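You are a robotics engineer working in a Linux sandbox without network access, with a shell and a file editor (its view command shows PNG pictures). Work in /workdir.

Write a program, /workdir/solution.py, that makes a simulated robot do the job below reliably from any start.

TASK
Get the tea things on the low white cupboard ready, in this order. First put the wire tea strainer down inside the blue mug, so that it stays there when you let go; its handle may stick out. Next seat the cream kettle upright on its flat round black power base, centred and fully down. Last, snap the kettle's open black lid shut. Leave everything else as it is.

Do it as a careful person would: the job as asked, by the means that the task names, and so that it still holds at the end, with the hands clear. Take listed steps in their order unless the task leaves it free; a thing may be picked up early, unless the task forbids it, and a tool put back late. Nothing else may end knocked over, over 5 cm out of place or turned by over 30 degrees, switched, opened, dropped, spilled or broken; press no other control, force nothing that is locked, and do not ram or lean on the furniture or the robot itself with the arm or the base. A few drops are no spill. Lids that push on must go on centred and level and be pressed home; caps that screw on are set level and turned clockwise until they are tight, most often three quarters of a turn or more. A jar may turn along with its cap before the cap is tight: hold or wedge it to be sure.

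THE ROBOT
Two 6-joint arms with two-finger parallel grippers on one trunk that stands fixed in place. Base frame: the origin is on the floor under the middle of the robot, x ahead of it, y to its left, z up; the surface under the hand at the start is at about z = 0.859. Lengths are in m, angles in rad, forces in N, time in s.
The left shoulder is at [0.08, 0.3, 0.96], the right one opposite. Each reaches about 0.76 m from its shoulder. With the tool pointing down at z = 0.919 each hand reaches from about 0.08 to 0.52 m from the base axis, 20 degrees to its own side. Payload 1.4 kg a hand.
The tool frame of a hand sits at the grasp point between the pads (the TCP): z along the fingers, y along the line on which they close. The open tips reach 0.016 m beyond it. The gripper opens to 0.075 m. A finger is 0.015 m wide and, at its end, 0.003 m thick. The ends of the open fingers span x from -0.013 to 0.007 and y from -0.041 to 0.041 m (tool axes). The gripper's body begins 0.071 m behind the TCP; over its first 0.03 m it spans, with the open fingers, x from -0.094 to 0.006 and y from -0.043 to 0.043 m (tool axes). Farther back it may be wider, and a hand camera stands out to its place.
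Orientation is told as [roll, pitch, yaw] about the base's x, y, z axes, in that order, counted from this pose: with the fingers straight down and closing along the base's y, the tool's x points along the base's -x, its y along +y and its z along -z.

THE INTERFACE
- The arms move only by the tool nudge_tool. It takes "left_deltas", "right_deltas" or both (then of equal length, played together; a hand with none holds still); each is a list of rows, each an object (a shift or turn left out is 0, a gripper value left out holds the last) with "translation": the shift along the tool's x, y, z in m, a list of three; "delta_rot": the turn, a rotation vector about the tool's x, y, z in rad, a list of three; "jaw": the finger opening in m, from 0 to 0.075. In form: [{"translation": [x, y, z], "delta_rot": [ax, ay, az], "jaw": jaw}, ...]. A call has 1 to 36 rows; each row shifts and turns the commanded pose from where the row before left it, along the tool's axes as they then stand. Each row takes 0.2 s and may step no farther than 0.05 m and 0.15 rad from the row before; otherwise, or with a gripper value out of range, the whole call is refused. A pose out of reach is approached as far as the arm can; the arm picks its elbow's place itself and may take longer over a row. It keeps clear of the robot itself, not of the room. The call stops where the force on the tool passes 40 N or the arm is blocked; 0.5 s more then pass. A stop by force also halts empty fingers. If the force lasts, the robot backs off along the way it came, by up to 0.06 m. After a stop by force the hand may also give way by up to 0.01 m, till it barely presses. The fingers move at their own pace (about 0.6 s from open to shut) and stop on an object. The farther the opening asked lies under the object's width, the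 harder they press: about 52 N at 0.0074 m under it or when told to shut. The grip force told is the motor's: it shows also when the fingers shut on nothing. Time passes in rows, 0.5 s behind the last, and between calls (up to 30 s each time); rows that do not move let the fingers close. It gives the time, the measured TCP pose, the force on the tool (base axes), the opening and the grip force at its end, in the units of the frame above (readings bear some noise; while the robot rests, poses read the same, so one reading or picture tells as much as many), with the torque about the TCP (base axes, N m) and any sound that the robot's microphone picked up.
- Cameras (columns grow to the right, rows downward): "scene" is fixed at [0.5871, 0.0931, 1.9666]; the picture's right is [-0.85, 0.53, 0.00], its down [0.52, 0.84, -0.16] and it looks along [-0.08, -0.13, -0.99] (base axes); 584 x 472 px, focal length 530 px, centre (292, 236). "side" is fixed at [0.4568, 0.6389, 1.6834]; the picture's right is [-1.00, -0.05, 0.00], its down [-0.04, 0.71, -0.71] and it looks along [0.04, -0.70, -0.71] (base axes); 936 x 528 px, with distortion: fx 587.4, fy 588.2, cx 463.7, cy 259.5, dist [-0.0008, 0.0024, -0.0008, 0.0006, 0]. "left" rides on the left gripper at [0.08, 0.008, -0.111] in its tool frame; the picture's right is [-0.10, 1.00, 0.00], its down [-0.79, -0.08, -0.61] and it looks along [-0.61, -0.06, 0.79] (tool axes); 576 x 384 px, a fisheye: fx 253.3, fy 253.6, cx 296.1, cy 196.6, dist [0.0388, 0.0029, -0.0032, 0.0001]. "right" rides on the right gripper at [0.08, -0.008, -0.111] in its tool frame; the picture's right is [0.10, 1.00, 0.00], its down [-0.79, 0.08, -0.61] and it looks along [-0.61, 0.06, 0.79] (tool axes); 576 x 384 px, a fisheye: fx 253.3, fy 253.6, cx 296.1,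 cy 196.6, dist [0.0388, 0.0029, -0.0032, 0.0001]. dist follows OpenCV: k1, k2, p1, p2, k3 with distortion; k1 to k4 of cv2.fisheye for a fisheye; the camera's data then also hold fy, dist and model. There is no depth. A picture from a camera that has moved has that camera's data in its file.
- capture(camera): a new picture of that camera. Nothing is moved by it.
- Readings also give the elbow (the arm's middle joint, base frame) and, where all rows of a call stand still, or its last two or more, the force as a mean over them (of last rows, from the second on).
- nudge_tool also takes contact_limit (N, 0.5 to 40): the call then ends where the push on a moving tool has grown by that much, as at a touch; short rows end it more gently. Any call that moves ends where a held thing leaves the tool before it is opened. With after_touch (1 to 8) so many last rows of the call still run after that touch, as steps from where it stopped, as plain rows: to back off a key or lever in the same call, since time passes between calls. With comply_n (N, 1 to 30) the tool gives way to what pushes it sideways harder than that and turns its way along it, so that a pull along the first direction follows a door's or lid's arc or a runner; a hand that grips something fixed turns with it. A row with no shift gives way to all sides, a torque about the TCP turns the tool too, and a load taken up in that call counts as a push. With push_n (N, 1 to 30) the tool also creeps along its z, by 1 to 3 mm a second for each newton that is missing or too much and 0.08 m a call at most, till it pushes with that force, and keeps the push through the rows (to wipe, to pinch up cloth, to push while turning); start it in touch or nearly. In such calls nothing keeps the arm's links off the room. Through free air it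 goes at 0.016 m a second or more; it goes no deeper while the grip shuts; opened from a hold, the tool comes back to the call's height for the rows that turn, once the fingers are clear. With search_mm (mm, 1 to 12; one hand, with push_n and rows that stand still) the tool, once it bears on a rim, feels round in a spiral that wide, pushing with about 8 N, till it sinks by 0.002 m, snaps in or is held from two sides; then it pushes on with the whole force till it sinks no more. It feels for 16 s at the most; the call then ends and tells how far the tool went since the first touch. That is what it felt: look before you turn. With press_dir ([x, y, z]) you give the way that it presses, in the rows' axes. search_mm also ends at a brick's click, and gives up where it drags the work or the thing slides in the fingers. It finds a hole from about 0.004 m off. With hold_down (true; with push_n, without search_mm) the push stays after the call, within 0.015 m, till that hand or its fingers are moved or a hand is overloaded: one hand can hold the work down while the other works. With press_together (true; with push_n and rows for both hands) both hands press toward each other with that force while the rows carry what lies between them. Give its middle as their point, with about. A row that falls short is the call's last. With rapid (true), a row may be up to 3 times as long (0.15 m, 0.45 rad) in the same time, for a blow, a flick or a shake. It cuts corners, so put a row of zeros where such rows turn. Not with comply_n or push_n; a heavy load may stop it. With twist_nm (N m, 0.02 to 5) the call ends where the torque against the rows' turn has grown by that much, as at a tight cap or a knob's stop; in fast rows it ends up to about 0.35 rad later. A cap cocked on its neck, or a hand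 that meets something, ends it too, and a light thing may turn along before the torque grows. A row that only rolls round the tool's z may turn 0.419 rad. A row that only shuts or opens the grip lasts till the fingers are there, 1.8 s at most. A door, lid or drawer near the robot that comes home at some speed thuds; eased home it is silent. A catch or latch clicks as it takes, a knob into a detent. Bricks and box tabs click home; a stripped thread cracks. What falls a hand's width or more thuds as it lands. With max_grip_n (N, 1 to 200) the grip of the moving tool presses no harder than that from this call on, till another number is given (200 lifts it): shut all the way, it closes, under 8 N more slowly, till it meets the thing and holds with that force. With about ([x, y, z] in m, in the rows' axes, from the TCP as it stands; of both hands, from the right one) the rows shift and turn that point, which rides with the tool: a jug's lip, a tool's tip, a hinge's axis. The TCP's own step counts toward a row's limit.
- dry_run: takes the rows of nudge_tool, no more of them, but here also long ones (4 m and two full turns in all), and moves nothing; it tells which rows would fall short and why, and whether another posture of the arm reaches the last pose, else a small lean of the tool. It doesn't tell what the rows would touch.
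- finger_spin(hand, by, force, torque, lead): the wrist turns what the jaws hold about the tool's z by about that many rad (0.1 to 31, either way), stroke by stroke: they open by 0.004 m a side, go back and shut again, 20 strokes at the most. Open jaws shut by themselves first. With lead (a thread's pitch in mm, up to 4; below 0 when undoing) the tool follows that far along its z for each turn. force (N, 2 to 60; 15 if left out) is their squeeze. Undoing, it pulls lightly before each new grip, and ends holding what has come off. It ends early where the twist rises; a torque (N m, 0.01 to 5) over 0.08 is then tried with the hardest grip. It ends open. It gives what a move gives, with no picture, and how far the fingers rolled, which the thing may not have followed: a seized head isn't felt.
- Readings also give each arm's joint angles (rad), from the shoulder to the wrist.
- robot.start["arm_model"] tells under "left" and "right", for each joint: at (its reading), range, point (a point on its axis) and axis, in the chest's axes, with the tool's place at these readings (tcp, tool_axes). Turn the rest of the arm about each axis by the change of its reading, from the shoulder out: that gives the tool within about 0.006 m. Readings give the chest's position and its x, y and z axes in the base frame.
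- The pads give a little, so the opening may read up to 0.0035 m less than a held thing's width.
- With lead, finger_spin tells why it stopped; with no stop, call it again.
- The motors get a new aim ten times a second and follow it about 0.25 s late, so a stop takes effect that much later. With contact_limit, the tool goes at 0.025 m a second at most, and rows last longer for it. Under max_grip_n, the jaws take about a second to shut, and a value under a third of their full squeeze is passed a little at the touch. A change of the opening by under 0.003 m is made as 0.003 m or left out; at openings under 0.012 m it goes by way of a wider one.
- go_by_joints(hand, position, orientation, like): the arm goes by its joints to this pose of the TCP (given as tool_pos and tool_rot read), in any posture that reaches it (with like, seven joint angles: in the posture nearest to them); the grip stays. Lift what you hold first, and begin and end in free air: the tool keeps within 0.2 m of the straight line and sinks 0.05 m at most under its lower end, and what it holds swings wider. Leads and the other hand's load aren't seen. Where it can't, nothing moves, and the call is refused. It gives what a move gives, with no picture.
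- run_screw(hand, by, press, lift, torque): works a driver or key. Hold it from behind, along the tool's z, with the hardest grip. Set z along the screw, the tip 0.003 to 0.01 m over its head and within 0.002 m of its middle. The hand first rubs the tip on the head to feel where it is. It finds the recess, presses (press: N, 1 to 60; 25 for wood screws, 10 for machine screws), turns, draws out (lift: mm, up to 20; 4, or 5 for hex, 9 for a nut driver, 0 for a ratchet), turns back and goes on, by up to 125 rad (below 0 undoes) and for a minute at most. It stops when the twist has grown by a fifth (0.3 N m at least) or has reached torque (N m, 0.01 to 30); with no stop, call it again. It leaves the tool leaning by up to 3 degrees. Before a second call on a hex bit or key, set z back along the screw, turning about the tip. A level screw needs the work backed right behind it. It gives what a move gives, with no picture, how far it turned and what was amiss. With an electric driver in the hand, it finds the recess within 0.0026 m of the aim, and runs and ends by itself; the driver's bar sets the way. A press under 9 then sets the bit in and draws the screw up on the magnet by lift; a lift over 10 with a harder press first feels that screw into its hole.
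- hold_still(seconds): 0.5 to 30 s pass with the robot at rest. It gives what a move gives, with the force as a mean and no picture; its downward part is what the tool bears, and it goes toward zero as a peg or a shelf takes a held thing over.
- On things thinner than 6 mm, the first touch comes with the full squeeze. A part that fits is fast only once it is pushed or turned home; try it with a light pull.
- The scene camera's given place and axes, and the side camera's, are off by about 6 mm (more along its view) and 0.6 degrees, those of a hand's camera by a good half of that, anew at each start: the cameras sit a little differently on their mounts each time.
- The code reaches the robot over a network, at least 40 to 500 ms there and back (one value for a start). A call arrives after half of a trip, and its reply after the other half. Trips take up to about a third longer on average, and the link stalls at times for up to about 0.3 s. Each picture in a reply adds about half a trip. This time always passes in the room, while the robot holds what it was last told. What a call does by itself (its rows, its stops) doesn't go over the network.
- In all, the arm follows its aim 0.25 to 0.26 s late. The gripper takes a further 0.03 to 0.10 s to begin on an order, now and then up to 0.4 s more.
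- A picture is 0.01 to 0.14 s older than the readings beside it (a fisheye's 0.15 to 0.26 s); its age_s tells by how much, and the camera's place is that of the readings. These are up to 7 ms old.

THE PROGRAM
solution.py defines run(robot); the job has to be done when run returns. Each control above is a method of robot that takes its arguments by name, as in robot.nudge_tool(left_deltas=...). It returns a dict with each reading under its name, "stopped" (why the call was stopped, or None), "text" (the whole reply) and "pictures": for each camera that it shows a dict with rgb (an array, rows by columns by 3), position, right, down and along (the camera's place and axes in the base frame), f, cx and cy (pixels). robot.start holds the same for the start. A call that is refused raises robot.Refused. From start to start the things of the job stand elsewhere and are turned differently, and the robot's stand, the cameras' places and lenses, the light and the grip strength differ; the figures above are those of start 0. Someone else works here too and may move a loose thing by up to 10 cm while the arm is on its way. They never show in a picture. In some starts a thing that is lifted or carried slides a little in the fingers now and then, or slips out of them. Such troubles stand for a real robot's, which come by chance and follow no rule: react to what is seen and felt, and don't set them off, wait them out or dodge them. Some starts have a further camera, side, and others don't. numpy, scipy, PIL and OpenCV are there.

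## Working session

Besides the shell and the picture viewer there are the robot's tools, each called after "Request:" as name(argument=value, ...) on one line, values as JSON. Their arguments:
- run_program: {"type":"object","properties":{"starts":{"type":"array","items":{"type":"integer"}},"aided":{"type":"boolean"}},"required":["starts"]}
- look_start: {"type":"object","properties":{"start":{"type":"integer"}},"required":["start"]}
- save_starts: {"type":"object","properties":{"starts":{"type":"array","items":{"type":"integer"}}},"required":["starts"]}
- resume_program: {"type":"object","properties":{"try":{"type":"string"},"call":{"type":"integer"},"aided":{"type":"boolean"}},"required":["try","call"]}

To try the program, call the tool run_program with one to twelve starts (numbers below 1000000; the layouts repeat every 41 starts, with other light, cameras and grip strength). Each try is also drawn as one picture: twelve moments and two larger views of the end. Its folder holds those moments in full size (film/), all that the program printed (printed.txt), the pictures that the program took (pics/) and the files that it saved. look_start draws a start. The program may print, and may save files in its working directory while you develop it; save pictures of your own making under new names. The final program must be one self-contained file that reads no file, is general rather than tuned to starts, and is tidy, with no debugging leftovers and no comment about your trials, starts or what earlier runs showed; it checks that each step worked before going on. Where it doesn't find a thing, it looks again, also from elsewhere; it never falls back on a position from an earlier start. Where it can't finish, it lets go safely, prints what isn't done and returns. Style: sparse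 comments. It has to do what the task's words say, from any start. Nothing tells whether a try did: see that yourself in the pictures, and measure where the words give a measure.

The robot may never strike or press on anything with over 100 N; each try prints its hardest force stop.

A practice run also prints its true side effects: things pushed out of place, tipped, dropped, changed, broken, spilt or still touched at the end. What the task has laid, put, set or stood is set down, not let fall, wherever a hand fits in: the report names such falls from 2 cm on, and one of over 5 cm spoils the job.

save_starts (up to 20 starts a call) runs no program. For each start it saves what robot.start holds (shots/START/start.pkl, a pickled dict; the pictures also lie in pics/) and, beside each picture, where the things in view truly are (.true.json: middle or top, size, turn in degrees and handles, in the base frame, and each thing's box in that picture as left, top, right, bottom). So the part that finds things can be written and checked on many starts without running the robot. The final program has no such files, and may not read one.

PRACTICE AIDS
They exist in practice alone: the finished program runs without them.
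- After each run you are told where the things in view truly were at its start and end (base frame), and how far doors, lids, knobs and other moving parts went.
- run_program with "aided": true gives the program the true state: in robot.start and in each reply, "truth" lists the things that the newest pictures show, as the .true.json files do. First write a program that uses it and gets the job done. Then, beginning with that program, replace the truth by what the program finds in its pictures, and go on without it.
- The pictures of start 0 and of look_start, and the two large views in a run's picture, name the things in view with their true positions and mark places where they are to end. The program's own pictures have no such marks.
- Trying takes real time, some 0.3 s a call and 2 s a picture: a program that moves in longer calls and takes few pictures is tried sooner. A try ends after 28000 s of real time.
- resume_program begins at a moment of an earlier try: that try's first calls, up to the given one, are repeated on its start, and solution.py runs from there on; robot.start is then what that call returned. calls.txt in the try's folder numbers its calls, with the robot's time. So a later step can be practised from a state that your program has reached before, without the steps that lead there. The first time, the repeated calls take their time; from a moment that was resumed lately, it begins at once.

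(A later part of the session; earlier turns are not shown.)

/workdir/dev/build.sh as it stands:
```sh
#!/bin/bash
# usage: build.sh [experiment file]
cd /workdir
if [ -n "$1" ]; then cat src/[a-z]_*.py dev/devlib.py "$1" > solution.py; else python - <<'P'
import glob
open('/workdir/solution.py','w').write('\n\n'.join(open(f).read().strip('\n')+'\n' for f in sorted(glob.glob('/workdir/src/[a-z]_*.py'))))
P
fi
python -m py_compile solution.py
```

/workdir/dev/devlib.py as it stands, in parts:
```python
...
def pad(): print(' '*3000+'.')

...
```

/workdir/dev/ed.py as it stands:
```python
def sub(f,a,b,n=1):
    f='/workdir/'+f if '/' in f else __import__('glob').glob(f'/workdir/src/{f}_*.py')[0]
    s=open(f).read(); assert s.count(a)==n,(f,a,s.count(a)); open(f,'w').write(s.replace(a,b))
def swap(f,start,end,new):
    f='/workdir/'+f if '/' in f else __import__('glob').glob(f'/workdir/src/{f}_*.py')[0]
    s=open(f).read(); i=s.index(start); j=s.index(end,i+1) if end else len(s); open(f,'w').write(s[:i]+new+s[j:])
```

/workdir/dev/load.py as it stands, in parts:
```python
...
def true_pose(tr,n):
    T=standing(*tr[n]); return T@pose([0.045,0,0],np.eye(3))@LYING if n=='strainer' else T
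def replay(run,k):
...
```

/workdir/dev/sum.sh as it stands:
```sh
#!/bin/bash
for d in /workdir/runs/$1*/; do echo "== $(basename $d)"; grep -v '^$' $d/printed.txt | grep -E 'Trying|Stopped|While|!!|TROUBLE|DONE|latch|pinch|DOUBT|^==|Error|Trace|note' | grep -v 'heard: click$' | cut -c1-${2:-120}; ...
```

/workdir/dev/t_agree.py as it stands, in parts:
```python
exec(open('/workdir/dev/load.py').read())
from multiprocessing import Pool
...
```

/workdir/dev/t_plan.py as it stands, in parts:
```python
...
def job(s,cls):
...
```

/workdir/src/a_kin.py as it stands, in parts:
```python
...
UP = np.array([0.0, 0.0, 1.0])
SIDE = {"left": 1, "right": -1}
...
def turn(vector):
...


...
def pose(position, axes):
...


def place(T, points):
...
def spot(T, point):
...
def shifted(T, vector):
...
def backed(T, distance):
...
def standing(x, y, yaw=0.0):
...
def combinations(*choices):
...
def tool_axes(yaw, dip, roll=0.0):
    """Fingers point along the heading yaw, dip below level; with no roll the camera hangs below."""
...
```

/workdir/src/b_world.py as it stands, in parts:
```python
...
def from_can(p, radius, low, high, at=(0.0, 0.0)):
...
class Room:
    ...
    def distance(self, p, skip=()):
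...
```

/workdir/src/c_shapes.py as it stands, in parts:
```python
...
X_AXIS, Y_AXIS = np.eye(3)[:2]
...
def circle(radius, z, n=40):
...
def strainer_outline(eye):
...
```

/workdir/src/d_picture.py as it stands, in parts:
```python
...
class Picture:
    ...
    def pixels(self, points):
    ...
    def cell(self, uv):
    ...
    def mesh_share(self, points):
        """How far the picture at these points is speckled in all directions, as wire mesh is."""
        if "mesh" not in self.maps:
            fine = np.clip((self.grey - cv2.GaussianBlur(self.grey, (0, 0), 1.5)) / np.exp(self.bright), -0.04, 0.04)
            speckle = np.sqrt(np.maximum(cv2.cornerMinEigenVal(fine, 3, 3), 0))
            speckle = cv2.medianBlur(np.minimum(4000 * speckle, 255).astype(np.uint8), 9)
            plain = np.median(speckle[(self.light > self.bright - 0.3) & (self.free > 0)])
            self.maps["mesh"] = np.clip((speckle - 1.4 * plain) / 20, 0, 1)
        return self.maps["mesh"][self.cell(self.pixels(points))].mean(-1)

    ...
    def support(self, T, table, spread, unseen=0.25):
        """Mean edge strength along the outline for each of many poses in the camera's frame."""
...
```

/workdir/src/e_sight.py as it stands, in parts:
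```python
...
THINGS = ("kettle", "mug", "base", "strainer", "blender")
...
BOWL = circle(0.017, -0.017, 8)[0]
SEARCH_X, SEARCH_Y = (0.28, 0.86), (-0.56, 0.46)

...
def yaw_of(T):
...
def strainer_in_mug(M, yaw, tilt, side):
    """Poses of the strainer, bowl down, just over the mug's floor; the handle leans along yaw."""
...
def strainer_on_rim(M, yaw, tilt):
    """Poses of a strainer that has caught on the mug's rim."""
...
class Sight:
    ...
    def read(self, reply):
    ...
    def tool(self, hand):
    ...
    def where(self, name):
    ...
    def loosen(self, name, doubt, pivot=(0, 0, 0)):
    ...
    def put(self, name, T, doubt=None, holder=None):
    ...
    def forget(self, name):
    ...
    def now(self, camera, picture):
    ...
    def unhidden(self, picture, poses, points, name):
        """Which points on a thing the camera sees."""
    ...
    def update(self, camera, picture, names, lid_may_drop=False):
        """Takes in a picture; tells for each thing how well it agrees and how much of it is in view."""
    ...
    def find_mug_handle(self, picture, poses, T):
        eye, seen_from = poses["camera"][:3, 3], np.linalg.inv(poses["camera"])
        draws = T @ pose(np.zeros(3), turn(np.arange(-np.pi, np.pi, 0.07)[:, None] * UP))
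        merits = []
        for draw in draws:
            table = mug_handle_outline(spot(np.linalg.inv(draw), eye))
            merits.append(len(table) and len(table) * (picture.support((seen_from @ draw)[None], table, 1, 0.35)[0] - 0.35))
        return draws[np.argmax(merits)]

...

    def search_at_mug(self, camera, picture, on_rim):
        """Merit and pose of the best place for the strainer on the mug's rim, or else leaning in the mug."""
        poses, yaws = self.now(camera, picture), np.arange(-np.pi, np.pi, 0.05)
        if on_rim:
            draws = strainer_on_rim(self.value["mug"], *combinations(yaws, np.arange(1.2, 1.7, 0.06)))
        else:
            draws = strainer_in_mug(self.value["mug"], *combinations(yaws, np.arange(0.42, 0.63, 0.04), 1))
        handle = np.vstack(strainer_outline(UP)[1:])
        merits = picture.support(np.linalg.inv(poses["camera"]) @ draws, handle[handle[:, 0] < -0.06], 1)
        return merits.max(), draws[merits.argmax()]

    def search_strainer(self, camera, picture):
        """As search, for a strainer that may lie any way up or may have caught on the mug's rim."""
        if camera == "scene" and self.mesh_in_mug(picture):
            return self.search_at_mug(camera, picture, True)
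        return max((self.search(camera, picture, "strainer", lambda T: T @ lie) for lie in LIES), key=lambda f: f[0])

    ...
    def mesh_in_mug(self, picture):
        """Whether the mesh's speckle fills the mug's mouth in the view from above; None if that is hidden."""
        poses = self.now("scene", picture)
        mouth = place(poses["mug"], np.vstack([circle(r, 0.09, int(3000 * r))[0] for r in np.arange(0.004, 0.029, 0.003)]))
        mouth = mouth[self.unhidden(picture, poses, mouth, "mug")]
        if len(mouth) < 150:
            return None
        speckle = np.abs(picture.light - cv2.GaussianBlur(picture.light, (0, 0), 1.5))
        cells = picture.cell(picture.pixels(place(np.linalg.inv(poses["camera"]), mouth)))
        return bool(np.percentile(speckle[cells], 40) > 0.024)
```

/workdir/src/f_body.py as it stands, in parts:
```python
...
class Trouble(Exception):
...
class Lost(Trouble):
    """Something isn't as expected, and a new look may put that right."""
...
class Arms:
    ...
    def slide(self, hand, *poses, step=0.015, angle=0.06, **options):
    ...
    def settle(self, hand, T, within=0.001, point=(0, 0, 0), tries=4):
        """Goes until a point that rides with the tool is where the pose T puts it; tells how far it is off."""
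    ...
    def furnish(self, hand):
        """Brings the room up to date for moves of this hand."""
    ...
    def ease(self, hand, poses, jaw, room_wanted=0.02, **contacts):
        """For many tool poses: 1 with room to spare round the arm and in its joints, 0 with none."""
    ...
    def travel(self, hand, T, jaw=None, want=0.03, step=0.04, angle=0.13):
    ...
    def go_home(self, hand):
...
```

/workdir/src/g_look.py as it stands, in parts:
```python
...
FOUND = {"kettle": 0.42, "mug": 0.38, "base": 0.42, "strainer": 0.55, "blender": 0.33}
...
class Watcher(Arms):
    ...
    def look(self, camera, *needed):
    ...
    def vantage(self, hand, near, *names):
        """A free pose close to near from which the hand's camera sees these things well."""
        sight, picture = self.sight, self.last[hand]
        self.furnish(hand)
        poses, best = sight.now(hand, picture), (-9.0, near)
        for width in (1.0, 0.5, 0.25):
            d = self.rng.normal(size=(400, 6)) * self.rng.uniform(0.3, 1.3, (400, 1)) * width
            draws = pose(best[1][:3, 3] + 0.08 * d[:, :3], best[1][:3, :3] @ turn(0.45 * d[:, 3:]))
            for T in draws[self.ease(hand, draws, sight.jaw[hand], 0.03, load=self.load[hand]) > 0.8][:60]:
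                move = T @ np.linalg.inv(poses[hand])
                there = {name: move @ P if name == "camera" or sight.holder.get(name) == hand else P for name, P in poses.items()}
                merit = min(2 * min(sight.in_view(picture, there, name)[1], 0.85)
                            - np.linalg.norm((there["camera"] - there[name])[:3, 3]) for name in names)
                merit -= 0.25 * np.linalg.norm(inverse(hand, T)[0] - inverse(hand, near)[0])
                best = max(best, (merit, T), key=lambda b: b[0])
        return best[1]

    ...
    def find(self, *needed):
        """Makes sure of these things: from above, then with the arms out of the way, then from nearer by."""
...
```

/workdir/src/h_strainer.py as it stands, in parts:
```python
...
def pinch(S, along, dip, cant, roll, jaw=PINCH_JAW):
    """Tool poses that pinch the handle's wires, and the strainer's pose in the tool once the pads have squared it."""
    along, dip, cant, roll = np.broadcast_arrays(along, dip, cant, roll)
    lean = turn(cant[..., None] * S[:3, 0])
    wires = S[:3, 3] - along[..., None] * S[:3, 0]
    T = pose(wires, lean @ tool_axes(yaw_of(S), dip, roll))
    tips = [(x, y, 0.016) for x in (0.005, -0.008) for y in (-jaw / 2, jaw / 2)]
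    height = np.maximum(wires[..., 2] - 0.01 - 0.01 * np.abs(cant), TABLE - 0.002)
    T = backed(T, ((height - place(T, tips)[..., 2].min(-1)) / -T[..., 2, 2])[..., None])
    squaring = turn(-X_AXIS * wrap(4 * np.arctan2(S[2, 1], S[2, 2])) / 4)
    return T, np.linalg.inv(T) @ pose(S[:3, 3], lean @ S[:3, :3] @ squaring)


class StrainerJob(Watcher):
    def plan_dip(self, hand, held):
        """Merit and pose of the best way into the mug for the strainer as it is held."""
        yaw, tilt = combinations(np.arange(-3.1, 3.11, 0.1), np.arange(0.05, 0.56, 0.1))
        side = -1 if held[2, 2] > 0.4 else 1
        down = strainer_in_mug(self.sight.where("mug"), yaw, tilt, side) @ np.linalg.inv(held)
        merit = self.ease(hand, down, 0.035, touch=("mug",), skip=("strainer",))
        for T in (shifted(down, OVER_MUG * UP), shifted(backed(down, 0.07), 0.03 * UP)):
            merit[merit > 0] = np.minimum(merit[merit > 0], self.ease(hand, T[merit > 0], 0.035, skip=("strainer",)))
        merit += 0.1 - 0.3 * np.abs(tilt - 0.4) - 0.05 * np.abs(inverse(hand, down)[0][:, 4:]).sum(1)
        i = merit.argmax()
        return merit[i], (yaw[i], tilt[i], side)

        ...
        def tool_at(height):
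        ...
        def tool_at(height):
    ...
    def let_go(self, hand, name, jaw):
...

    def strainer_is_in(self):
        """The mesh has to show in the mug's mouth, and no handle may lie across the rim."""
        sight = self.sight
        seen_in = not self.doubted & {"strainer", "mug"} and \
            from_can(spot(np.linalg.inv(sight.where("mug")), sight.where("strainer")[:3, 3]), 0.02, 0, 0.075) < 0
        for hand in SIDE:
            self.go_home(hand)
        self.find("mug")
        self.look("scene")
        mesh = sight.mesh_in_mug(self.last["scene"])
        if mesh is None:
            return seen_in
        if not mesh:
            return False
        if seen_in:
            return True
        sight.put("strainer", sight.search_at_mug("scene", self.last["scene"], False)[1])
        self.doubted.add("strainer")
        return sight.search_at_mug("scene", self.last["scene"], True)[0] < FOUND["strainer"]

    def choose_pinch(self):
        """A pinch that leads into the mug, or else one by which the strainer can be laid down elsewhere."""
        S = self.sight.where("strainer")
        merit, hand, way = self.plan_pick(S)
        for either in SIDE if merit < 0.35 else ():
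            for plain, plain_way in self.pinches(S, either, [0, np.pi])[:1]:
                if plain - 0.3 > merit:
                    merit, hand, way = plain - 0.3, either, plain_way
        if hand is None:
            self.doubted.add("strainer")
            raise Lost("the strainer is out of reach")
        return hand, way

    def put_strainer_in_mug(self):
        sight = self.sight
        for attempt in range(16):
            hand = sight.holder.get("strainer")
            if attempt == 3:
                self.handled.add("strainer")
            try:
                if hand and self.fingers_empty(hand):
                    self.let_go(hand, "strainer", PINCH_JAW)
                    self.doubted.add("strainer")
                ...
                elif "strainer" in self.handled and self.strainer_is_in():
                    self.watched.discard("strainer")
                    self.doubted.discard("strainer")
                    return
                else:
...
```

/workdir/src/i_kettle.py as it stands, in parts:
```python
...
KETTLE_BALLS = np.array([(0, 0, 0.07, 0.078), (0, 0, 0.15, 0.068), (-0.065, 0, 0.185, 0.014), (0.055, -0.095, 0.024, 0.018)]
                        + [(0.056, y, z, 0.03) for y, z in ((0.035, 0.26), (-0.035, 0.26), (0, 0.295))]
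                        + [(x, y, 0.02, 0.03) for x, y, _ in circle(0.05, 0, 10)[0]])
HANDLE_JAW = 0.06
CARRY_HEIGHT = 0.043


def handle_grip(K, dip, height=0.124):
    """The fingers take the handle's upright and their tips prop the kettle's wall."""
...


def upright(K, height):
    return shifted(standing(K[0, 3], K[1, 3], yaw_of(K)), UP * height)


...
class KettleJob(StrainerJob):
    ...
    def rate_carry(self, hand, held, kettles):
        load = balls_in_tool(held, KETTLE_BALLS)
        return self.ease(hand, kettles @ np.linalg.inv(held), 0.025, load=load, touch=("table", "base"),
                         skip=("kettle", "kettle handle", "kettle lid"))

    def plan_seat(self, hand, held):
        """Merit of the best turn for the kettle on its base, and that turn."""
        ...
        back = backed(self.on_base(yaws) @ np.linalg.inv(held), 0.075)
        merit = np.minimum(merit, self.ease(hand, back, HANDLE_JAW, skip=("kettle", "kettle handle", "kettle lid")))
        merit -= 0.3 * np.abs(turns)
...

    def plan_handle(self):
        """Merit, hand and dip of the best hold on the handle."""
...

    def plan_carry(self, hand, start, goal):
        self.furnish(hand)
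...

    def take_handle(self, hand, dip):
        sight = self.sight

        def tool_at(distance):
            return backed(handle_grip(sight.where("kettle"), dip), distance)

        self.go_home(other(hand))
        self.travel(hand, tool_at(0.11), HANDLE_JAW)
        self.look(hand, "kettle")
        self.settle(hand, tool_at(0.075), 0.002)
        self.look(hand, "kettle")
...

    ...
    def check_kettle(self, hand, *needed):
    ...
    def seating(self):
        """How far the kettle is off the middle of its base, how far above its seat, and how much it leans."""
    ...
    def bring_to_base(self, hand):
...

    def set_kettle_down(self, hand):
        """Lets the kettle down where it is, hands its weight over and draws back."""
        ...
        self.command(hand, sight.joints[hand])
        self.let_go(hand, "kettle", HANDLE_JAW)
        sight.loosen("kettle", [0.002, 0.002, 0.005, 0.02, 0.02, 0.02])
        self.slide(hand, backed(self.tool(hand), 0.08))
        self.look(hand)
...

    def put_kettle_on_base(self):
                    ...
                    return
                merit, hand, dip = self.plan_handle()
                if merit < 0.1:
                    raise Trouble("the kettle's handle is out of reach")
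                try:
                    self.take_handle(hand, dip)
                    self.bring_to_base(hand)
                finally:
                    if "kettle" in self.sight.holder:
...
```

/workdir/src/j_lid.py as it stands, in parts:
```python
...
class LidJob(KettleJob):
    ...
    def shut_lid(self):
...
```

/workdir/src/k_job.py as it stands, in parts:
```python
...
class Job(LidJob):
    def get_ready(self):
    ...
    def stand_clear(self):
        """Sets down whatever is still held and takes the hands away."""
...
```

View /tmp/m1.png

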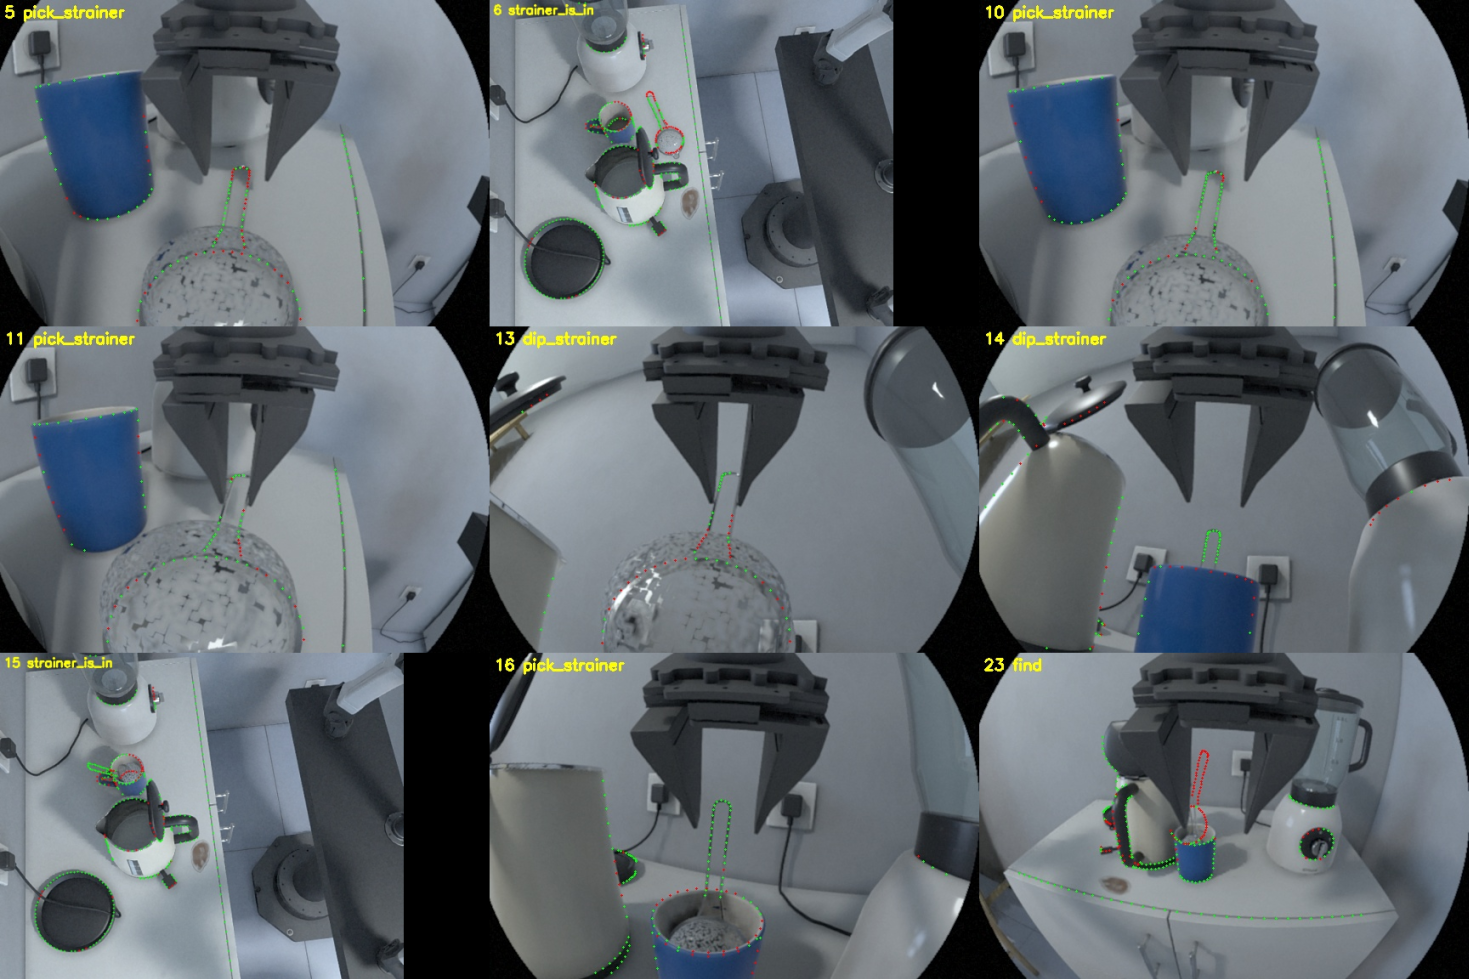

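```bash
cd /workdir && export OMP_NUM_THREADS=1 && cat > /tmp/t.py <<'E'
exec(open('/workdir/dev/load.py').read())
from multiprocessing import Pool
import re
def meas(S,p):
    poses=S.now('scene',p); mouth=place(poses["mug"], np.vstack([circle(r, 0.09, int(3000 * r))[0] for r in np.arange(0.004, 0.029, 0.003)]))
    mouth=mouth[S.unhidden(p,poses,mouth,'mug')]
    if len(mouth)<150: return 'hid'
    P=place(np.linalg.inv(poses['camera']),mouth); cells=p.cell(p.pixels(P))
    sp=np.abs(p.light-cv2.GaussianBlur(p.light,(0,0),1.5))
    fine=np.clip(p.light-cv2.GaussianBlur(p.light,(0,0),1.5),-0.06,0.06); e=np.sqrt(np.maximum(cv2.cornerMinEigenVal(fine,3,3),0))
    plain=np.median(e[(p.light>p.bright-0.3)&(p.free>0)])
    return f'{np.percentile(sp[cells],40)*1e3:.0f}/{p.mesh_share(P)*100:.0f}/{np.median(e[cells])*1e4:.0f}({plain*1e4:.0f})'
def one(d):
    run=os.path.basename(d); txt=open(d+'/printed.txt').read(); ks=[int(k) for k in re.findall(r'^(\d+) t\d+ s strainer_is_in',txt,re.M)]
    if not ks: return run
    o=[]
    for k in [4]+ks[-1:]+([15] if run=='033_start32' else []):
        S,c,p=replay(run,k)
        if c!='scene': continue
        S.update(c,p,[n for n in THINGS if n not in S.doubted]); o.append(meas(S,p))
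    return run+' '+'  '.join(o)
print('\n'.join(Pool(2).map(one,sorted(glob.glob('/workdir/runs/02[789]*')+glob.glob('/workdir/runs/03[123]*')))))
S,c,p=replay('033_start32',25); print(S.value['strainer'].round(2))
E
python /tmp/t.py
```

```text
027_start0
027_start1
027_start4
027_start6
028_start0
028_start10
028_start4
028_start9
029_start23 11/8/92(26)  46/94/250(25)
029_start32 10/6/102(43)  12/8/102(42)
029_start38 14/22/125(37)  43/100/283(36)
029_start5 15/13/120(34)  35/100/279(33)
031_start10 13/7/123(29)  36/99/279(28)
031_start11 14/12/118(31)  33/99/263(30)
031_start13 17/19/128(43)  40/97/285(42)
031_start14 15/0/143(43)  42/95/277(42)
031_start16 16/59/112(21)  29/99/242(21)
031_start17 15/24/124(32)  14/23/112(32)
031_start19 16/19/116(32)  30/99/231(31)
031_start2 12/10/112(35)  31/84/192(34)
031_start20 12/3/95(24)  29/99/259(24)
031_start8 15/2/162(42)  48/97/285(41)
032_start17 37/98/263(32)
033_start32 24/96/252(43)  22/84/232(42)
[[-0.98  0.22 -0.02  0.66]
 [-0.09 -0.33  0.94 -0.11]
 [ 0.2   0.92  0.34  0.89]
 [ 0.    0.    0.    1.  ]]
```

```bash
cd /workdir && export OMP_NUM_THREADS=1 && cat > /tmp/e.py <<'E'
import sys; sys.path.insert(0,'/workdir/dev')
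from ed import *
sub('d','(speckle - 1.4 * plain) / 20','(speckle - plain - 8.0) / 20')
swap('e','''        if len(mouth) < 150:''',None,'''        return None if len(mouth) < 150 else bool(picture.mesh_share(place(np.linalg.inv(poses["camera"]), mouth)) > 0.55)
''')
sub('h','TABLE - 0.002)','TABLE - 0.004)')
swap('h','    def strainer_is_in(self):','    def choose_pinch','''    def strainer_is_in(self):
        """It has to show where it was let go, or else its mesh has to fill the mug's mouth with no handle across the rim."""
        sight = self.sight
        for hand in SIDE:
            self.go_home(hand)
        self.find("mug")
        self.look("scene", "mug")
        picture = self.last["scene"]
        if "strainer" not in self.doubted:
            ring = spot(np.linalg.inv(sight.where("mug")), sight.where("strainer")[:3, 3])
            if from_can(ring, 0.025, 0, 0.075) > 0:
                return False
            if self.verdict["strainer"][1] > 0.2 or sight.mesh_in_mug(picture) is None:
                return True
            self.doubted.add("strainer")
        return sight.mesh_in_mug(picture) and sight.search_on_rim(picture)[0] < FOUND["strainer"]

''')
sub('h','''                    self.watched.discard("strainer")
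                    self.doubted.discard("strainer")
''','''                    if "strainer" in self.doubted:
                        sight.put("strainer", sight.search_in_mug(self.last["scene"])[1])
                    self.watched.discard("strainer")
                    self.doubted.discard("strainer")
''')
swap('e','    def search_at_mug','    def search_strainer','''    def match_handle(self, picture, draws):
        """Merit and pose of the draw that fits the strainer's handle best in the view from above."""
        handle = np.vstack(strainer_outline(UP)[1:])
        merits = picture.support(np.linalg.inv(self.now("scene", picture)["camera"]) @ draws, handle[handle[:, 0] < -0.06], 1)
        return merits.max(), draws[merits.argmax()]

    def search_on_rim(self, picture):
        return self.match_handle(picture, strainer_on_rim(self.value["mug"], *combinations(ALL_ROUND, np.arange(1.2, 1.7, 0.06))))

    def search_in_mug(self, picture):
        return self.match_handle(picture, strainer_in_mug(self.value["mug"], *combinations(ALL_ROUND, np.arange(0.42, 0.63, 0.04), 1)))

''')
sub('e','self.search_at_mug(camera, picture, True)','self.search_on_rim(picture)')
sub('e','SEARCH_X, SEARCH_Y =','ALL_ROUND = np.arange(-np.pi, np.pi, 0.05)\nSEARCH_X, SEARCH_Y =')
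sub('e','np.arange(-np.pi, np.pi, 0.07)[:, None]','ALL_ROUND[:, None]')
sub('h','np.arange(-3.1, 3.11, 0.1)','ALL_ROUND[::2]')
E
python /tmp/e.py; python /tmp/t.py | awk 'NF>1{print $1,$2,$3}' | sed 's#[0-9]*/\([0-9]*\)/[0-9]*([0-9]*)#\1#g' | tr '\n' ';'
cat > /tmp/t2.py <<'E'
exec(open('/workdir/dev/t_plan.py').read().split('def one')[0])
def side_grip(K,side,dip,height,skew):
    axes=K[...,:3,:3]@tool_axes(-side*np.pi/2+side*skew,dip)
    return pose(spot(K,[0.1225,0,height]),axes)
for s in (15,18):
    B=job(s,Job); B.sight.forget('strainer'); K0=B.sight.where('kettle'); print(s,K0[:2,3],yaw_of(K0),B.sight.where('mug')[:2,3],B.sight.where('base')[:2,3])
    turns=np.arange(0,3.2,0.3)
    for h in SIDE:
        sd=SIDE[h]; o=[]
        for t in turns:
            B.sight.value['kettle']=K0@pose(np.zeros(3),turn(UP*t*sd)); m,hh,d=B.plan_handle(); o.append(f'{m:.1f}{hh[0] if hh else "-"}')
        print(h,'carry',o)
        B.sight.value['kettle']=K0; B.furnish(h)
        for dip in (0.1,0.4,0.7):
          for skew in (-0.3,0,0.3):
            Ks=K0@pose(np.zeros(3),turn(UP*turns[:,None]*sd)); T=side_grip(Ks,sd,dip,0.11,skew)
            print('  ',dip,skew,B.ease(h,T,0.04,skip=('kettle','kettle handle','kettle lid')).round(1),B.ease(h,backed(T[:1],0.05),0.05,skip=('kettle handle',)).round(1))
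E
python /tmp/t2.py
```

```text
029_start23 2 91;029_start32 3 4;029_start38 13 100;029_start5 7 99;031_start10 1 98;031_start11 6 98;031_start13 16 96;031_start14 0 94;031_start16 38 97;031_start17 11 11;031_start19 10 97;031_start2 4 78;031_start20 0 97;031_start8 1 96;032_start17 97 ;033_start32 94 82;[[-0.98 0.22 -0.02;[-0.09 -0.33 0.94;[ 0.2 0.92;[ 0. 0.;15 [0.4876 0.0172] -0.06981317007977318 [ 0.593 -0.181] [0.624 0.295]
left carry ['-1.0-', '-1.0-', '-1.0-', '-1.0-', '-1.0-', '-1.0-', '1.0l', '1.0l', '1.0l', '1.0l', '1.0l']
   0.1 -0.3 [-4.6  0.4 -0.   0.7  0.7  0.7  0.7  0.7  0.7 -3.2 -6.7] [-5.4]
   0.1 0 [ 0.6  0.7  0.7  0.7  0.7  0.7  0.7  0.7 -2.  -5.2 -6.9] [-0.8]
   0.1 0.3 [ 0.7  0.7  0.7  0.7  0.7  0.7  0.7  0.3 -4.7 -6.8 -6.9] [0.4]
   0.4 -0.3 [-1.6 -0.8  1.   1.   1.   1.   1.   1.   1.   0.1 -3.9] [-2.5]
   0.4 0 [-0.8  1.   1.   1.   1.   1.   1.   1.   1.  -2.9 -5.5] [-0.8]
   0.4 0.3 [ 1.   1.   1.   1.   1.   1.   1.   1.  -2.1 -5.4 -5.8] [-0.3]
   0.7 -0.3 [-1.  -0.8 -0.8  1.   1.   1.   1.   1.   1.   1.  -1.9] [-1.6]
   0.7 0 [-0.8 -0.8  1.   1.   1.   1.   1.   1.   1.  -1.2 -4.2] [-0.8]
   0.7 0.3 [-0.8  0.9  1.   1.   1.   1.   1.   1.  -0.6 -3.1 -4.7] [-0.8]
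right carry ['-1.0-', '-1.0-', '-1.0-', '-1.0-', '-1.0-', '-1.0-', '-0.8r', '-0.8r', '-0.8r', '0.9l', '1.0l']
   0.1 -0.3 [-0.8 -1.8 -0.7  0.7  0.7  0.7  0.7  0.7 -0.2 -5.8 -6.8] [-2.7]
   0.1 0 [ 0.  -0.6  0.7  0.7  0.7  0.7  0.7  0.4 -4.8 -6.8 -6.9] [-2.4]
   0.1 0.3 [ 0.7  0.7  0.7  0.7  0.7  0.7  0.6 -4.2 -6.7 -6.9 -6.9] [-0.4]
   0.4 -0.3 [-0.8 -0.4 -1.2  1.   1.   1.   1.   1.   1.  -2.9 -5.2] [-0.8]
   0.4 0 [-0.8 -0.7  0.7  1.   1.   1.   1.   1.  -1.9 -5.2 -5.6] [-0.8]
   0.4 0.3 [ 0.2  1.   1.   1.   1.   1.   1.  -1.  -5.  -5.6 -5.9] [-0.4]
   0.7 -0.3 [-0.8 -0.8  0.7  1.   1.   1.   1.   1.   1.  -1.2 -3.9] [-0.8]
   0.7 0 [-0.8 -0.8  1.   1.   1.   1.   1.   1.  -0.4 -3.9 -4.5] [-0.8]
   0.7 0.3 [-0.8  1.   1.   1.   1.   1.   1.   0.2 -2.8 -4.5 -4.8] [-0.8]
18 [0.4961 0.037 ] 0.1919862177193762 [ 0.579 -0.184] [0.672 0.129]
left carry ['-1.0-', '-1.0-', '-1.0-', '-1.0-', '-1.0-', '1.0l', '1.0l', '1.0l', '1.0l', '1.0l', '1.0l']
   0.1 -0.3 [-0.8  0.7  0.7  0.7  0.7  0.7  0.7  0.7 -1.9 -5.2 -6.8] [-2.7]
   0.1 0 [-0.5  0.7  0.7  0.7  0.7  0.7  0.7  0.3 -4.5 -6.8 -6.9] [0.9]
   0.1 0.3 [ 0.7  0.7  0.7  0.7  0.7  0.7  0.5 -4.  -6.8 -6.9 -6.9] [0.4]
   0.4 -0.3 [-0.8  1.   1.   1.   1.   1.   1.   1.   1.  -2.8 -5.4] [-0.8]
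   0.4 0 [ 0.8  1.   1.   1.   1.   1.   1.   1.  -1.9 -5.3 -5.7] [0.8]
   0.4 0.3 [ 1.   1.   1.   1.   1.   1.   1.  -1.1 -4.4 -5.7 -5.9] [-0.3]
   0.7 -0.3 [-0.8 -0.8  1.   1.   1.   1.   1.   1.   1.  -1.1 -4.1] [-0.8]
   0.7 0 [-0.8  1.   1.   1.   1.   1.   1.   1.  -0.4 -3.1 -4.6] [-0.8]
   0.7 0.3 [ 0.5  1.   1.   1.   1.   1.   1.   0.2 -2.3 -4.6 -4.9] [-0.6]
right carry ['-1.0-', '-1.0-', '-1.0-', '-1.0-', '-1.0-', '-1.0-', '-0.1r', '0.8r', '0.8r', '0.8r', '1.0l']
   0.1 -0.3 [-4.8 -0.8 -0.7 -0.7  0.7  0.7  0.7  0.7  0.7 -2.3 -6.5] [-5.5]
   0.1 0 [-0.8  0.  -0.2  0.7  0.7  0.7  0.7  0.7  0.3 -6.4 -6.8] [-0.8]
   0.1 0.3 [ 0.7  0.7  0.7  0.7  0.7  0.7  0.7  0.4 -5.7 -6.7 -6.9] [-0.3]
   0.4 -0.3 [-1.7 -0.8 -0.1 -0.7  1.   1.   1.   1.   1.   0.9 -4.4] [-2.5]
   0.4 0 [-0.8 -0.8 -0.7  1.   1.   1.   1.   1.   1.  -3.2 -5.2] [-0.8]
   0.4 0.3 [-0.8  0.8  1.   1.   1.   1.   1.   1.  -2.2 -5.1 -5.6] [-0.8]
   0.7 -0.3 [-1.  -0.8 -0.8  0.3  1.   1.   1.   1.   1.   1.  -2.6] [-1.6]
   0.7 0 [-0.8 -0.8 -0.8  1.   1.   1.   1.   1.   1.  -1.3 -3.9] [-0.8]
   0.7 0.3 [-0.8 -0.8  1.   1.   1.   1.   1.   1.  -0.7 -3.8 -4.5] [-0.8]
```

```bash
cd /workdir && export OMP_NUM_THREADS=1 && cat > /tmp/e.py <<'E'
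import sys; sys.path.insert(0,'/workdir/dev')
from ed import *
swap('i','def handle_grip(K','def upright','''def handle_grip(dip, height=0.124):
    """The tool in the kettle's frame: the fingers take the handle's upright and their tips prop the wall."""
    axes = tool_axes(np.pi, dip)
    return pose([np.interp(height, [0.08, 0.19], [0.0686, 0.0554]), 0, height] - axes @ [-0.008, 0, 0.016], axes)


''')
sub('i','''CARRY_HEIGHT =''','''WHOLE_KETTLE = ("kettle", "kettle handle", "kettle lid")
CARRY_HEIGHT =''')
sub('i','''touch=("table", "base"),
                         skip=("kettle", "kettle handle", "kettle lid"))''','''touch=("table", "base"), skip=WHOLE_KETTLE)''')
sub('i','''skip=("kettle", "kettle handle", "kettle lid")))''','''skip=WHOLE_KETTLE))''')
swap('i','    def plan_handle(self):','    def plan_carry','''    def plan_handle(self, K):
        """Merit, hand and grip of the best hold for carrying a kettle that stands at K."""
        best = (-1.0, None, None)
        for hand in SIDE:
            self.furnish(hand).things["kettle"] = K
            for dip in (0.56, 0.48, 0.4):
                grip = handle_grip(dip)
                merit = self.ease(hand, backed(K @ grip, np.array([[0.0], [0.075]])), HANDLE_JAW, 0.008, skip=WHOLE_KETTLE[:2]).min()
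                merit = min(merit, self.plan_seat(hand, np.linalg.inv(grip))[0]) - 1.5 * (0.56 - dip)
                best = max(best, (merit, hand, grip), key=lambda b: b[0])
        return best

    def plan_turn(self):
        """Hand, grip and way for turning the kettle on the cupboard, by its handle, which is taken from the side."""
        K, best = self.sight.where("kettle"), (-9.0, None)
        skews, dips, heights = combinations(np.arange(-0.3, 0.46, 0.15), np.arange(0.1, 0.7, 0.12), [0.1, 0.125])
        for hand, side in SIDE.items():
            grips = pose(0.1225 * X_AXIS + UP * heights[:, None], tool_axes(side * (skews - np.pi / 2), dips))
            angles = np.arange(0, min(side * (np.pi - yaw_of(K)) % (2 * np.pi), 2.5), 0.15)[:, None]
            for shift in [np.zeros(3), *circle(0.025, 0, 8)[0]]:
                room = self.furnish(hand)
                kettles = shifted(K @ pose(np.zeros(3), turn(side * angles * UP)), shift * np.minimum(angles / 0.6, 1))
                gaps = (room.distance(place(kettles, KETTLE_BALLS[:, :3]), ("table", *WHOLE_KETTLE)) - KETTLE_BALLS[:, 3]).min(1)
                gaps = np.minimum(gaps - min(gaps[0] - 0.005, 0), kettles[:, 0, 3] - room.front - 0.075)
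                ease = []
                for room.things["kettle"] in kettles:
                    tools = room.things["kettle"] @ grips
                    ease.append(self.ease(hand, np.stack([tools, backed(tools, 0.075)]), HANDLE_JAW, 0.01, skip=("kettle handle",)))
                on_way, clear_of = np.moveaxis(ease, 1, 0)
                ease = np.minimum(np.minimum.accumulate(np.minimum(on_way, gaps[:, None] / 0.01)), np.minimum(clear_of, clear_of[0]))
                merit = np.where((ease > 0.15) & (angles > 0.3), np.minimum(ease, 0.8) + 0.5 * angles, -99) - 4 * np.linalg.norm(shift)
                step, i = np.unravel_index(merit.argmax(), merit.shape)
                merit = merit[step, i] + max(self.plan_handle(kettles[step])[0], 0)
                best = max(best, (merit, (hand, grips[i], kettles[1:step + 1])), key=lambda b: b[0])
        if best[1] is None:
            raise Trouble("the kettle's handle is out of reach")
        return best[1]

''')
sub('i','def take_handle(self, hand, dip):','def take_handle(self, hand, grip):')
sub('i','backed(handle_grip(sight.where("kettle"), dip), distance)','backed(sight.where("kettle") @ grip, distance)')
sub('i','''        self.travel(hand, tool_at(0.11), HANDLE_JAW)''','''        self.furnish(hand)
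        start = max(0.11, 0.075, key=lambda distance: min(self.ease(hand, tool_at(distance)[None], HANDLE_JAW)[0], 0.5))
        self.travel(hand, tool_at(start), HANDLE_JAW)''')
sub('i','''    def set_kettle_down(self, hand):''','''    def turn_kettle(self, hand, kettles):
        for part in np.array_split(kettles, 1 + len(kettles) // 5):
            stopped = self.slide(hand, *part @ np.linalg.inv(self.sight.value["kettle"]))
            if stopped:
                raise Lost(f"the kettle doesn't turn: {stopped}")
            self.sight.loosen("kettle", [0.002, 0.002, 0.002, 0.02, 0.02, 0.1], (0.1225, 0, 0.11))
            self.check_kettle(hand)

    def set_kettle_down(self, hand):''')
sub('i','''                merit, hand, dip = self.plan_handle()
                if merit < 0.1:
                    raise Trouble("the kettle's handle is out of reach")
                try:
                    self.take_handle(hand, dip)
                    self.bring_to_base(hand)
''','''                merit, hand, grip = self.plan_handle(self.sight.where("kettle"))
                if merit < 0.1:
                    hand, grip, way_round = self.plan_turn()
                try:
                    self.take_handle(hand, grip)
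                    if merit < 0.1:
                        self.turn_kettle(hand, way_round)
                    else:
                        self.bring_to_base(hand)
''')
E
python /tmp/e.py; cat > /tmp/t2.py <<'E'
exec(open('/workdir/dev/t_plan.py').read().split('def one')[0])
def one(x):
    s,yaw=x
    B=job(s,Job); B.sight.put('strainer',strainer_in_mug(B.sight.where('mug'),np.array(0.2),np.array(0.5),1))
    if yaw is not None: K=B.sight.where('kettle'); B.sight.put('kettle',standing(*K[:2,3],yaw))
    K=B.sight.where('kettle'); t=time.time(); m=B.plan_handle(K)
    if m[0]>0.1: return f'{s} {yaw} carry {m[0]:.2f} {m[1]}'
    try: h,g,ks=B.plan_turn()
    except Trouble: return f'{s} {yaw} NONE'
    return f'{s} {yaw} {h} z{g[:3,2].round(2)} h{g[2,3]} yaw->{yaw_of(ks[-1]):.2f} shift{(ks[-1]-K)[:2,3].round(3)} then {B.plan_handle(ks[-1])[0]:.2f} {time.time()-t:.0f}s'
print('\n'.join(Pool(2).map(one,[(15,None),(18,None)]+[(s,y) for s in (15,18,2,13) for y in (-2.3,-1.5,-0.7,0,0.8,1.5)],1)))
E
python /tmp/t2.py
```

```text
15 None NONE
18 None left z[ 0.   -0.94 -0.33] h0.125 yaw->2.14 shift[-0.023 -0.01 ] then 1.00 1s
15 -2.3 NONE
15 -1.5 right z[-0.25  0.8  -0.55] h0.1 yaw->-2.40 shift[0. 0.] then -0.80 1s
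15 -0.7 right z[-0.25  0.8  -0.55] h0.125 yaw->-2.35 shift[0. 0.] then -0.80 1s
15 0 left z[ 0.  -1.  -0.1] h0.125 yaw->1.95 shift[0. 0.] then 1.00 1s
15 0.8 left z[-0.25 -0.8  -0.55] h0.1 yaw->2.45 shift[0. 0.] then 1.00 1s
15 1.5 left z[-0.28 -0.9  -0.33] h0.1 yaw->2.40 shift[0. 0.] then 1.00 1s
18 -2.3 carry 0.76 right
18 -1.5 right z[-0.29  0.93 -0.22] h0.1 yaw->-2.25 shift[0. 0.] then 0.76 1s
18 -0.7 right z[-0.13  0.89 -0.44] h0.125 yaw->-2.20 shift[0. 0.] then 0.76 1s
18 0 NONE
18 0.8 left z[-0.25 -0.8  -0.55] h0.1 yaw->2.45 shift[-0.023 -0.01 ] then 1.00 1s
18 1.5 left z[-0.29 -0.93 -0.22] h0.1 yaw->2.40 shift[0. 0.] then 1.00 1s
2 -2.3 NONE
2 -1.5 right z[-0.29  0.93 -0.22] h0.125 yaw->-2.40 shift[0. 0.] then -0.80 1s
2 -0.7 right z[ 0.    0.94 -0.33] h0.125 yaw->-2.20 shift[0. 0.] then -0.80 1s
2 0 NONE
2 0.8 left z[-0.29 -0.93 -0.22] h0.1 yaw->2.45 shift[-0.023  0.01 ] then 1.00 1s
2 1.5 left z[-0.29 -0.93 -0.22] h0.1 yaw->2.40 shift[-0.023 -0.01 ] then 1.00 1s
13 -2.3 carry 0.60 right
13 -1.5 right z[-0.29  0.93 -0.22] h0.125 yaw->-2.55 shift[0. 0.] then 0.60 1s
13 -0.7 NONE
13 0 NONE
13 0.8 left z[-0.29 -0.95 -0.1 ] h0.125 yaw->1.25 shift[-0.007 -0.017] then -1.00 1s
13 1.5 left z[-0.29 -0.93 -0.22] h0.1 yaw->2.40 shift[0. 0.] then 1.00 1s
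```

```bash
cd /workdir && export OMP_NUM_THREADS=1 && cat > /tmp/e.py <<'E'
import sys; sys.path.insert(0,'/workdir/dev')
from ed import *
sub('i','HANDLE_JAW = 0.06','HANDLE_JAW = 0.046')
sub('i','def upright(K','''def way_in(grip):
    """How far back from a grip the fingertips are clear of the handle."""
    return (grip[:3, 3] - [0.1225, 0, grip[2, 3]]) @ grip[:3, 2] + 0.045


def upright(K''')
sub('i','np.stack([tools, backed(tools, 0.075)]), HANDLE_JAW, 0.01','np.stack([tools, backed(tools, 0.045)]), HANDLE_JAW, 0.008')
sub('i','np.arange(-0.3, 0.46, 0.15), np.arange(0.1, 0.7, 0.12), [0.1, 0.125]','np.arange(-0.3, 0.41, 0.1), np.arange(0.1, 0.7, 0.1), [0.1, 0.125]')
sub('i','''        start = max(0.11, 0.075, key=lambda distance: min(self.ease(hand, tool_at(distance)[None], HANDLE_JAW)[0], 0.5))
        self.travel(hand, tool_at(start), HANDLE_JAW)''','''        near = way_in(grip)
        far = max(near + 0.035, near, key=lambda distance: min(self.ease(hand, tool_at(distance)[None], HANDLE_JAW)[0], 0.5))
        self.travel(hand, tool_at(far), HANDLE_JAW)''')
sub('i','self.settle(hand, tool_at(0.075), 0.002)','self.settle(hand, tool_at(near), 0.002)')
sub('i','''        self.let_go(hand, "kettle", HANDLE_JAW)''','''        back = way_in(np.linalg.inv(sight.value["kettle"])) + 0.005
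        self.let_go(hand, "kettle", HANDLE_JAW)''')
sub('i','backed(self.tool(hand), 0.08))','backed(self.tool(hand), back))')
E
python /tmp/e.py; echo "print([way_in(handle_grip(d)) for d in (0.4,0.56)])" >> /tmp/t2.py; python /tmp/t2.py | cut -c1-100
```

```text
15 None left z[ 0.1  -0.98 -0.2 ] h0.1 yaw->2.03 shift[0. 0.] then 1.00 2s
18 None left z[-0.1  -0.98 -0.2 ] h0.125 yaw->2.14 shift[-0.023 -0.01 ] then 1.00 2s
15 -2.3 NONE
15 -1.5 right z[-0.28  0.91 -0.3 ] h0.1 yaw->-2.40 shift[0. 0.] then -0.80 1s
15 -0.7 right z[-0.24  0.79 -0.56] h0.125 yaw->-2.35 shift[0. 0.] then -0.80 1s
15 0 left z[ 0.1  -0.95 -0.3 ] h0.1 yaw->2.10 shift[0. 0.] then 1.00 2s
15 0.8 left z[-0.28 -0.91 -0.3 ] h0.1 yaw->2.45 shift[0. 0.] then 1.00 2s
15 1.5 left z[-0.29 -0.94 -0.2 ] h0.1 yaw->2.40 shift[0. 0.] then 1.00 1s
18 -2.3 carry 0.76 right
18 -1.5 right z[-0.28  0.91 -0.3 ] h0.1 yaw->-2.40 shift[0. 0.] then 0.76 1s
18 -0.7 right z[-0.1   0.98 -0.2 ] h0.1 yaw->-2.20 shift[0. 0.] then 0.76 2s
18 0 left z[ 0.1  -0.95 -0.3 ] h0.1 yaw->2.10 shift[-0.023 -0.01 ] then 1.00 2s
18 0.8 left z[-0.28 -0.91 -0.3 ] h0.1 yaw->2.45 shift[-0.023 -0.01 ] then 1.00 2s
18 1.5 left z[-0.27 -0.88 -0.39] h0.1 yaw->2.55 shift[0. 0.] then 1.00 1s
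2 -2.3 NONE
2 -1.5 right z[-0.29  0.94 -0.2 ] h0.1 yaw->-2.40 shift[0. 0.] then -0.80 1s
2 -0.7 right z[-0.09  0.87 -0.48] h0.125 yaw->-2.20 shift[0. 0.] then -0.80 2s
2 0 left z[ 0.2  -0.98 -0.1 ] h0.125 yaw->2.10 shift[-0.023  0.01 ] then 1.00 2s
2 0.8 left z[-0.29 -0.94 -0.2 ] h0.1 yaw->2.45 shift[-0.023  0.01 ] then 1.00 1s
2 1.5 left z[-0.27 -0.88 -0.39] h0.1 yaw->2.55 shift[-0.023 -0.01 ] then 1.00 1s
13 -2.3 carry 0.60 right
13 -1.5 right z[-0.29  0.94 -0.2 ] h0.1 yaw->-2.55 shift[0. 0.] then 0.60 1s
13 -0.7 NONE
13 0 NONE
13 0.8 left z[-0.29 -0.95 -0.1 ] h0.125 yaw->1.25 shift[-0.007 -0.017] then -1.00 1s
13 1.5 left z[-0.29 -0.95 -0.1 ] h0.125 yaw->2.40 shift[0. 0.] then 1.00 1s
[np.float64(0.08306531158671532), np.float64(0.08005469613085424)]
```

```bash
cd /workdir && cat > dev/exp13.py <<'E'
def run(robot):
    B=Job(robot)
    try:
        B.get_ready(); B.put_kettle_on_base(); print('SEATED',np.round(B.seating(),4)); B.shut_lid(); B.stand_clear(); print('DONE')
    except Trouble as e: print('TROUBLE',e)
    pad()
E
dev/build.sh dev/exp13.py
```

```text
(no output)
```

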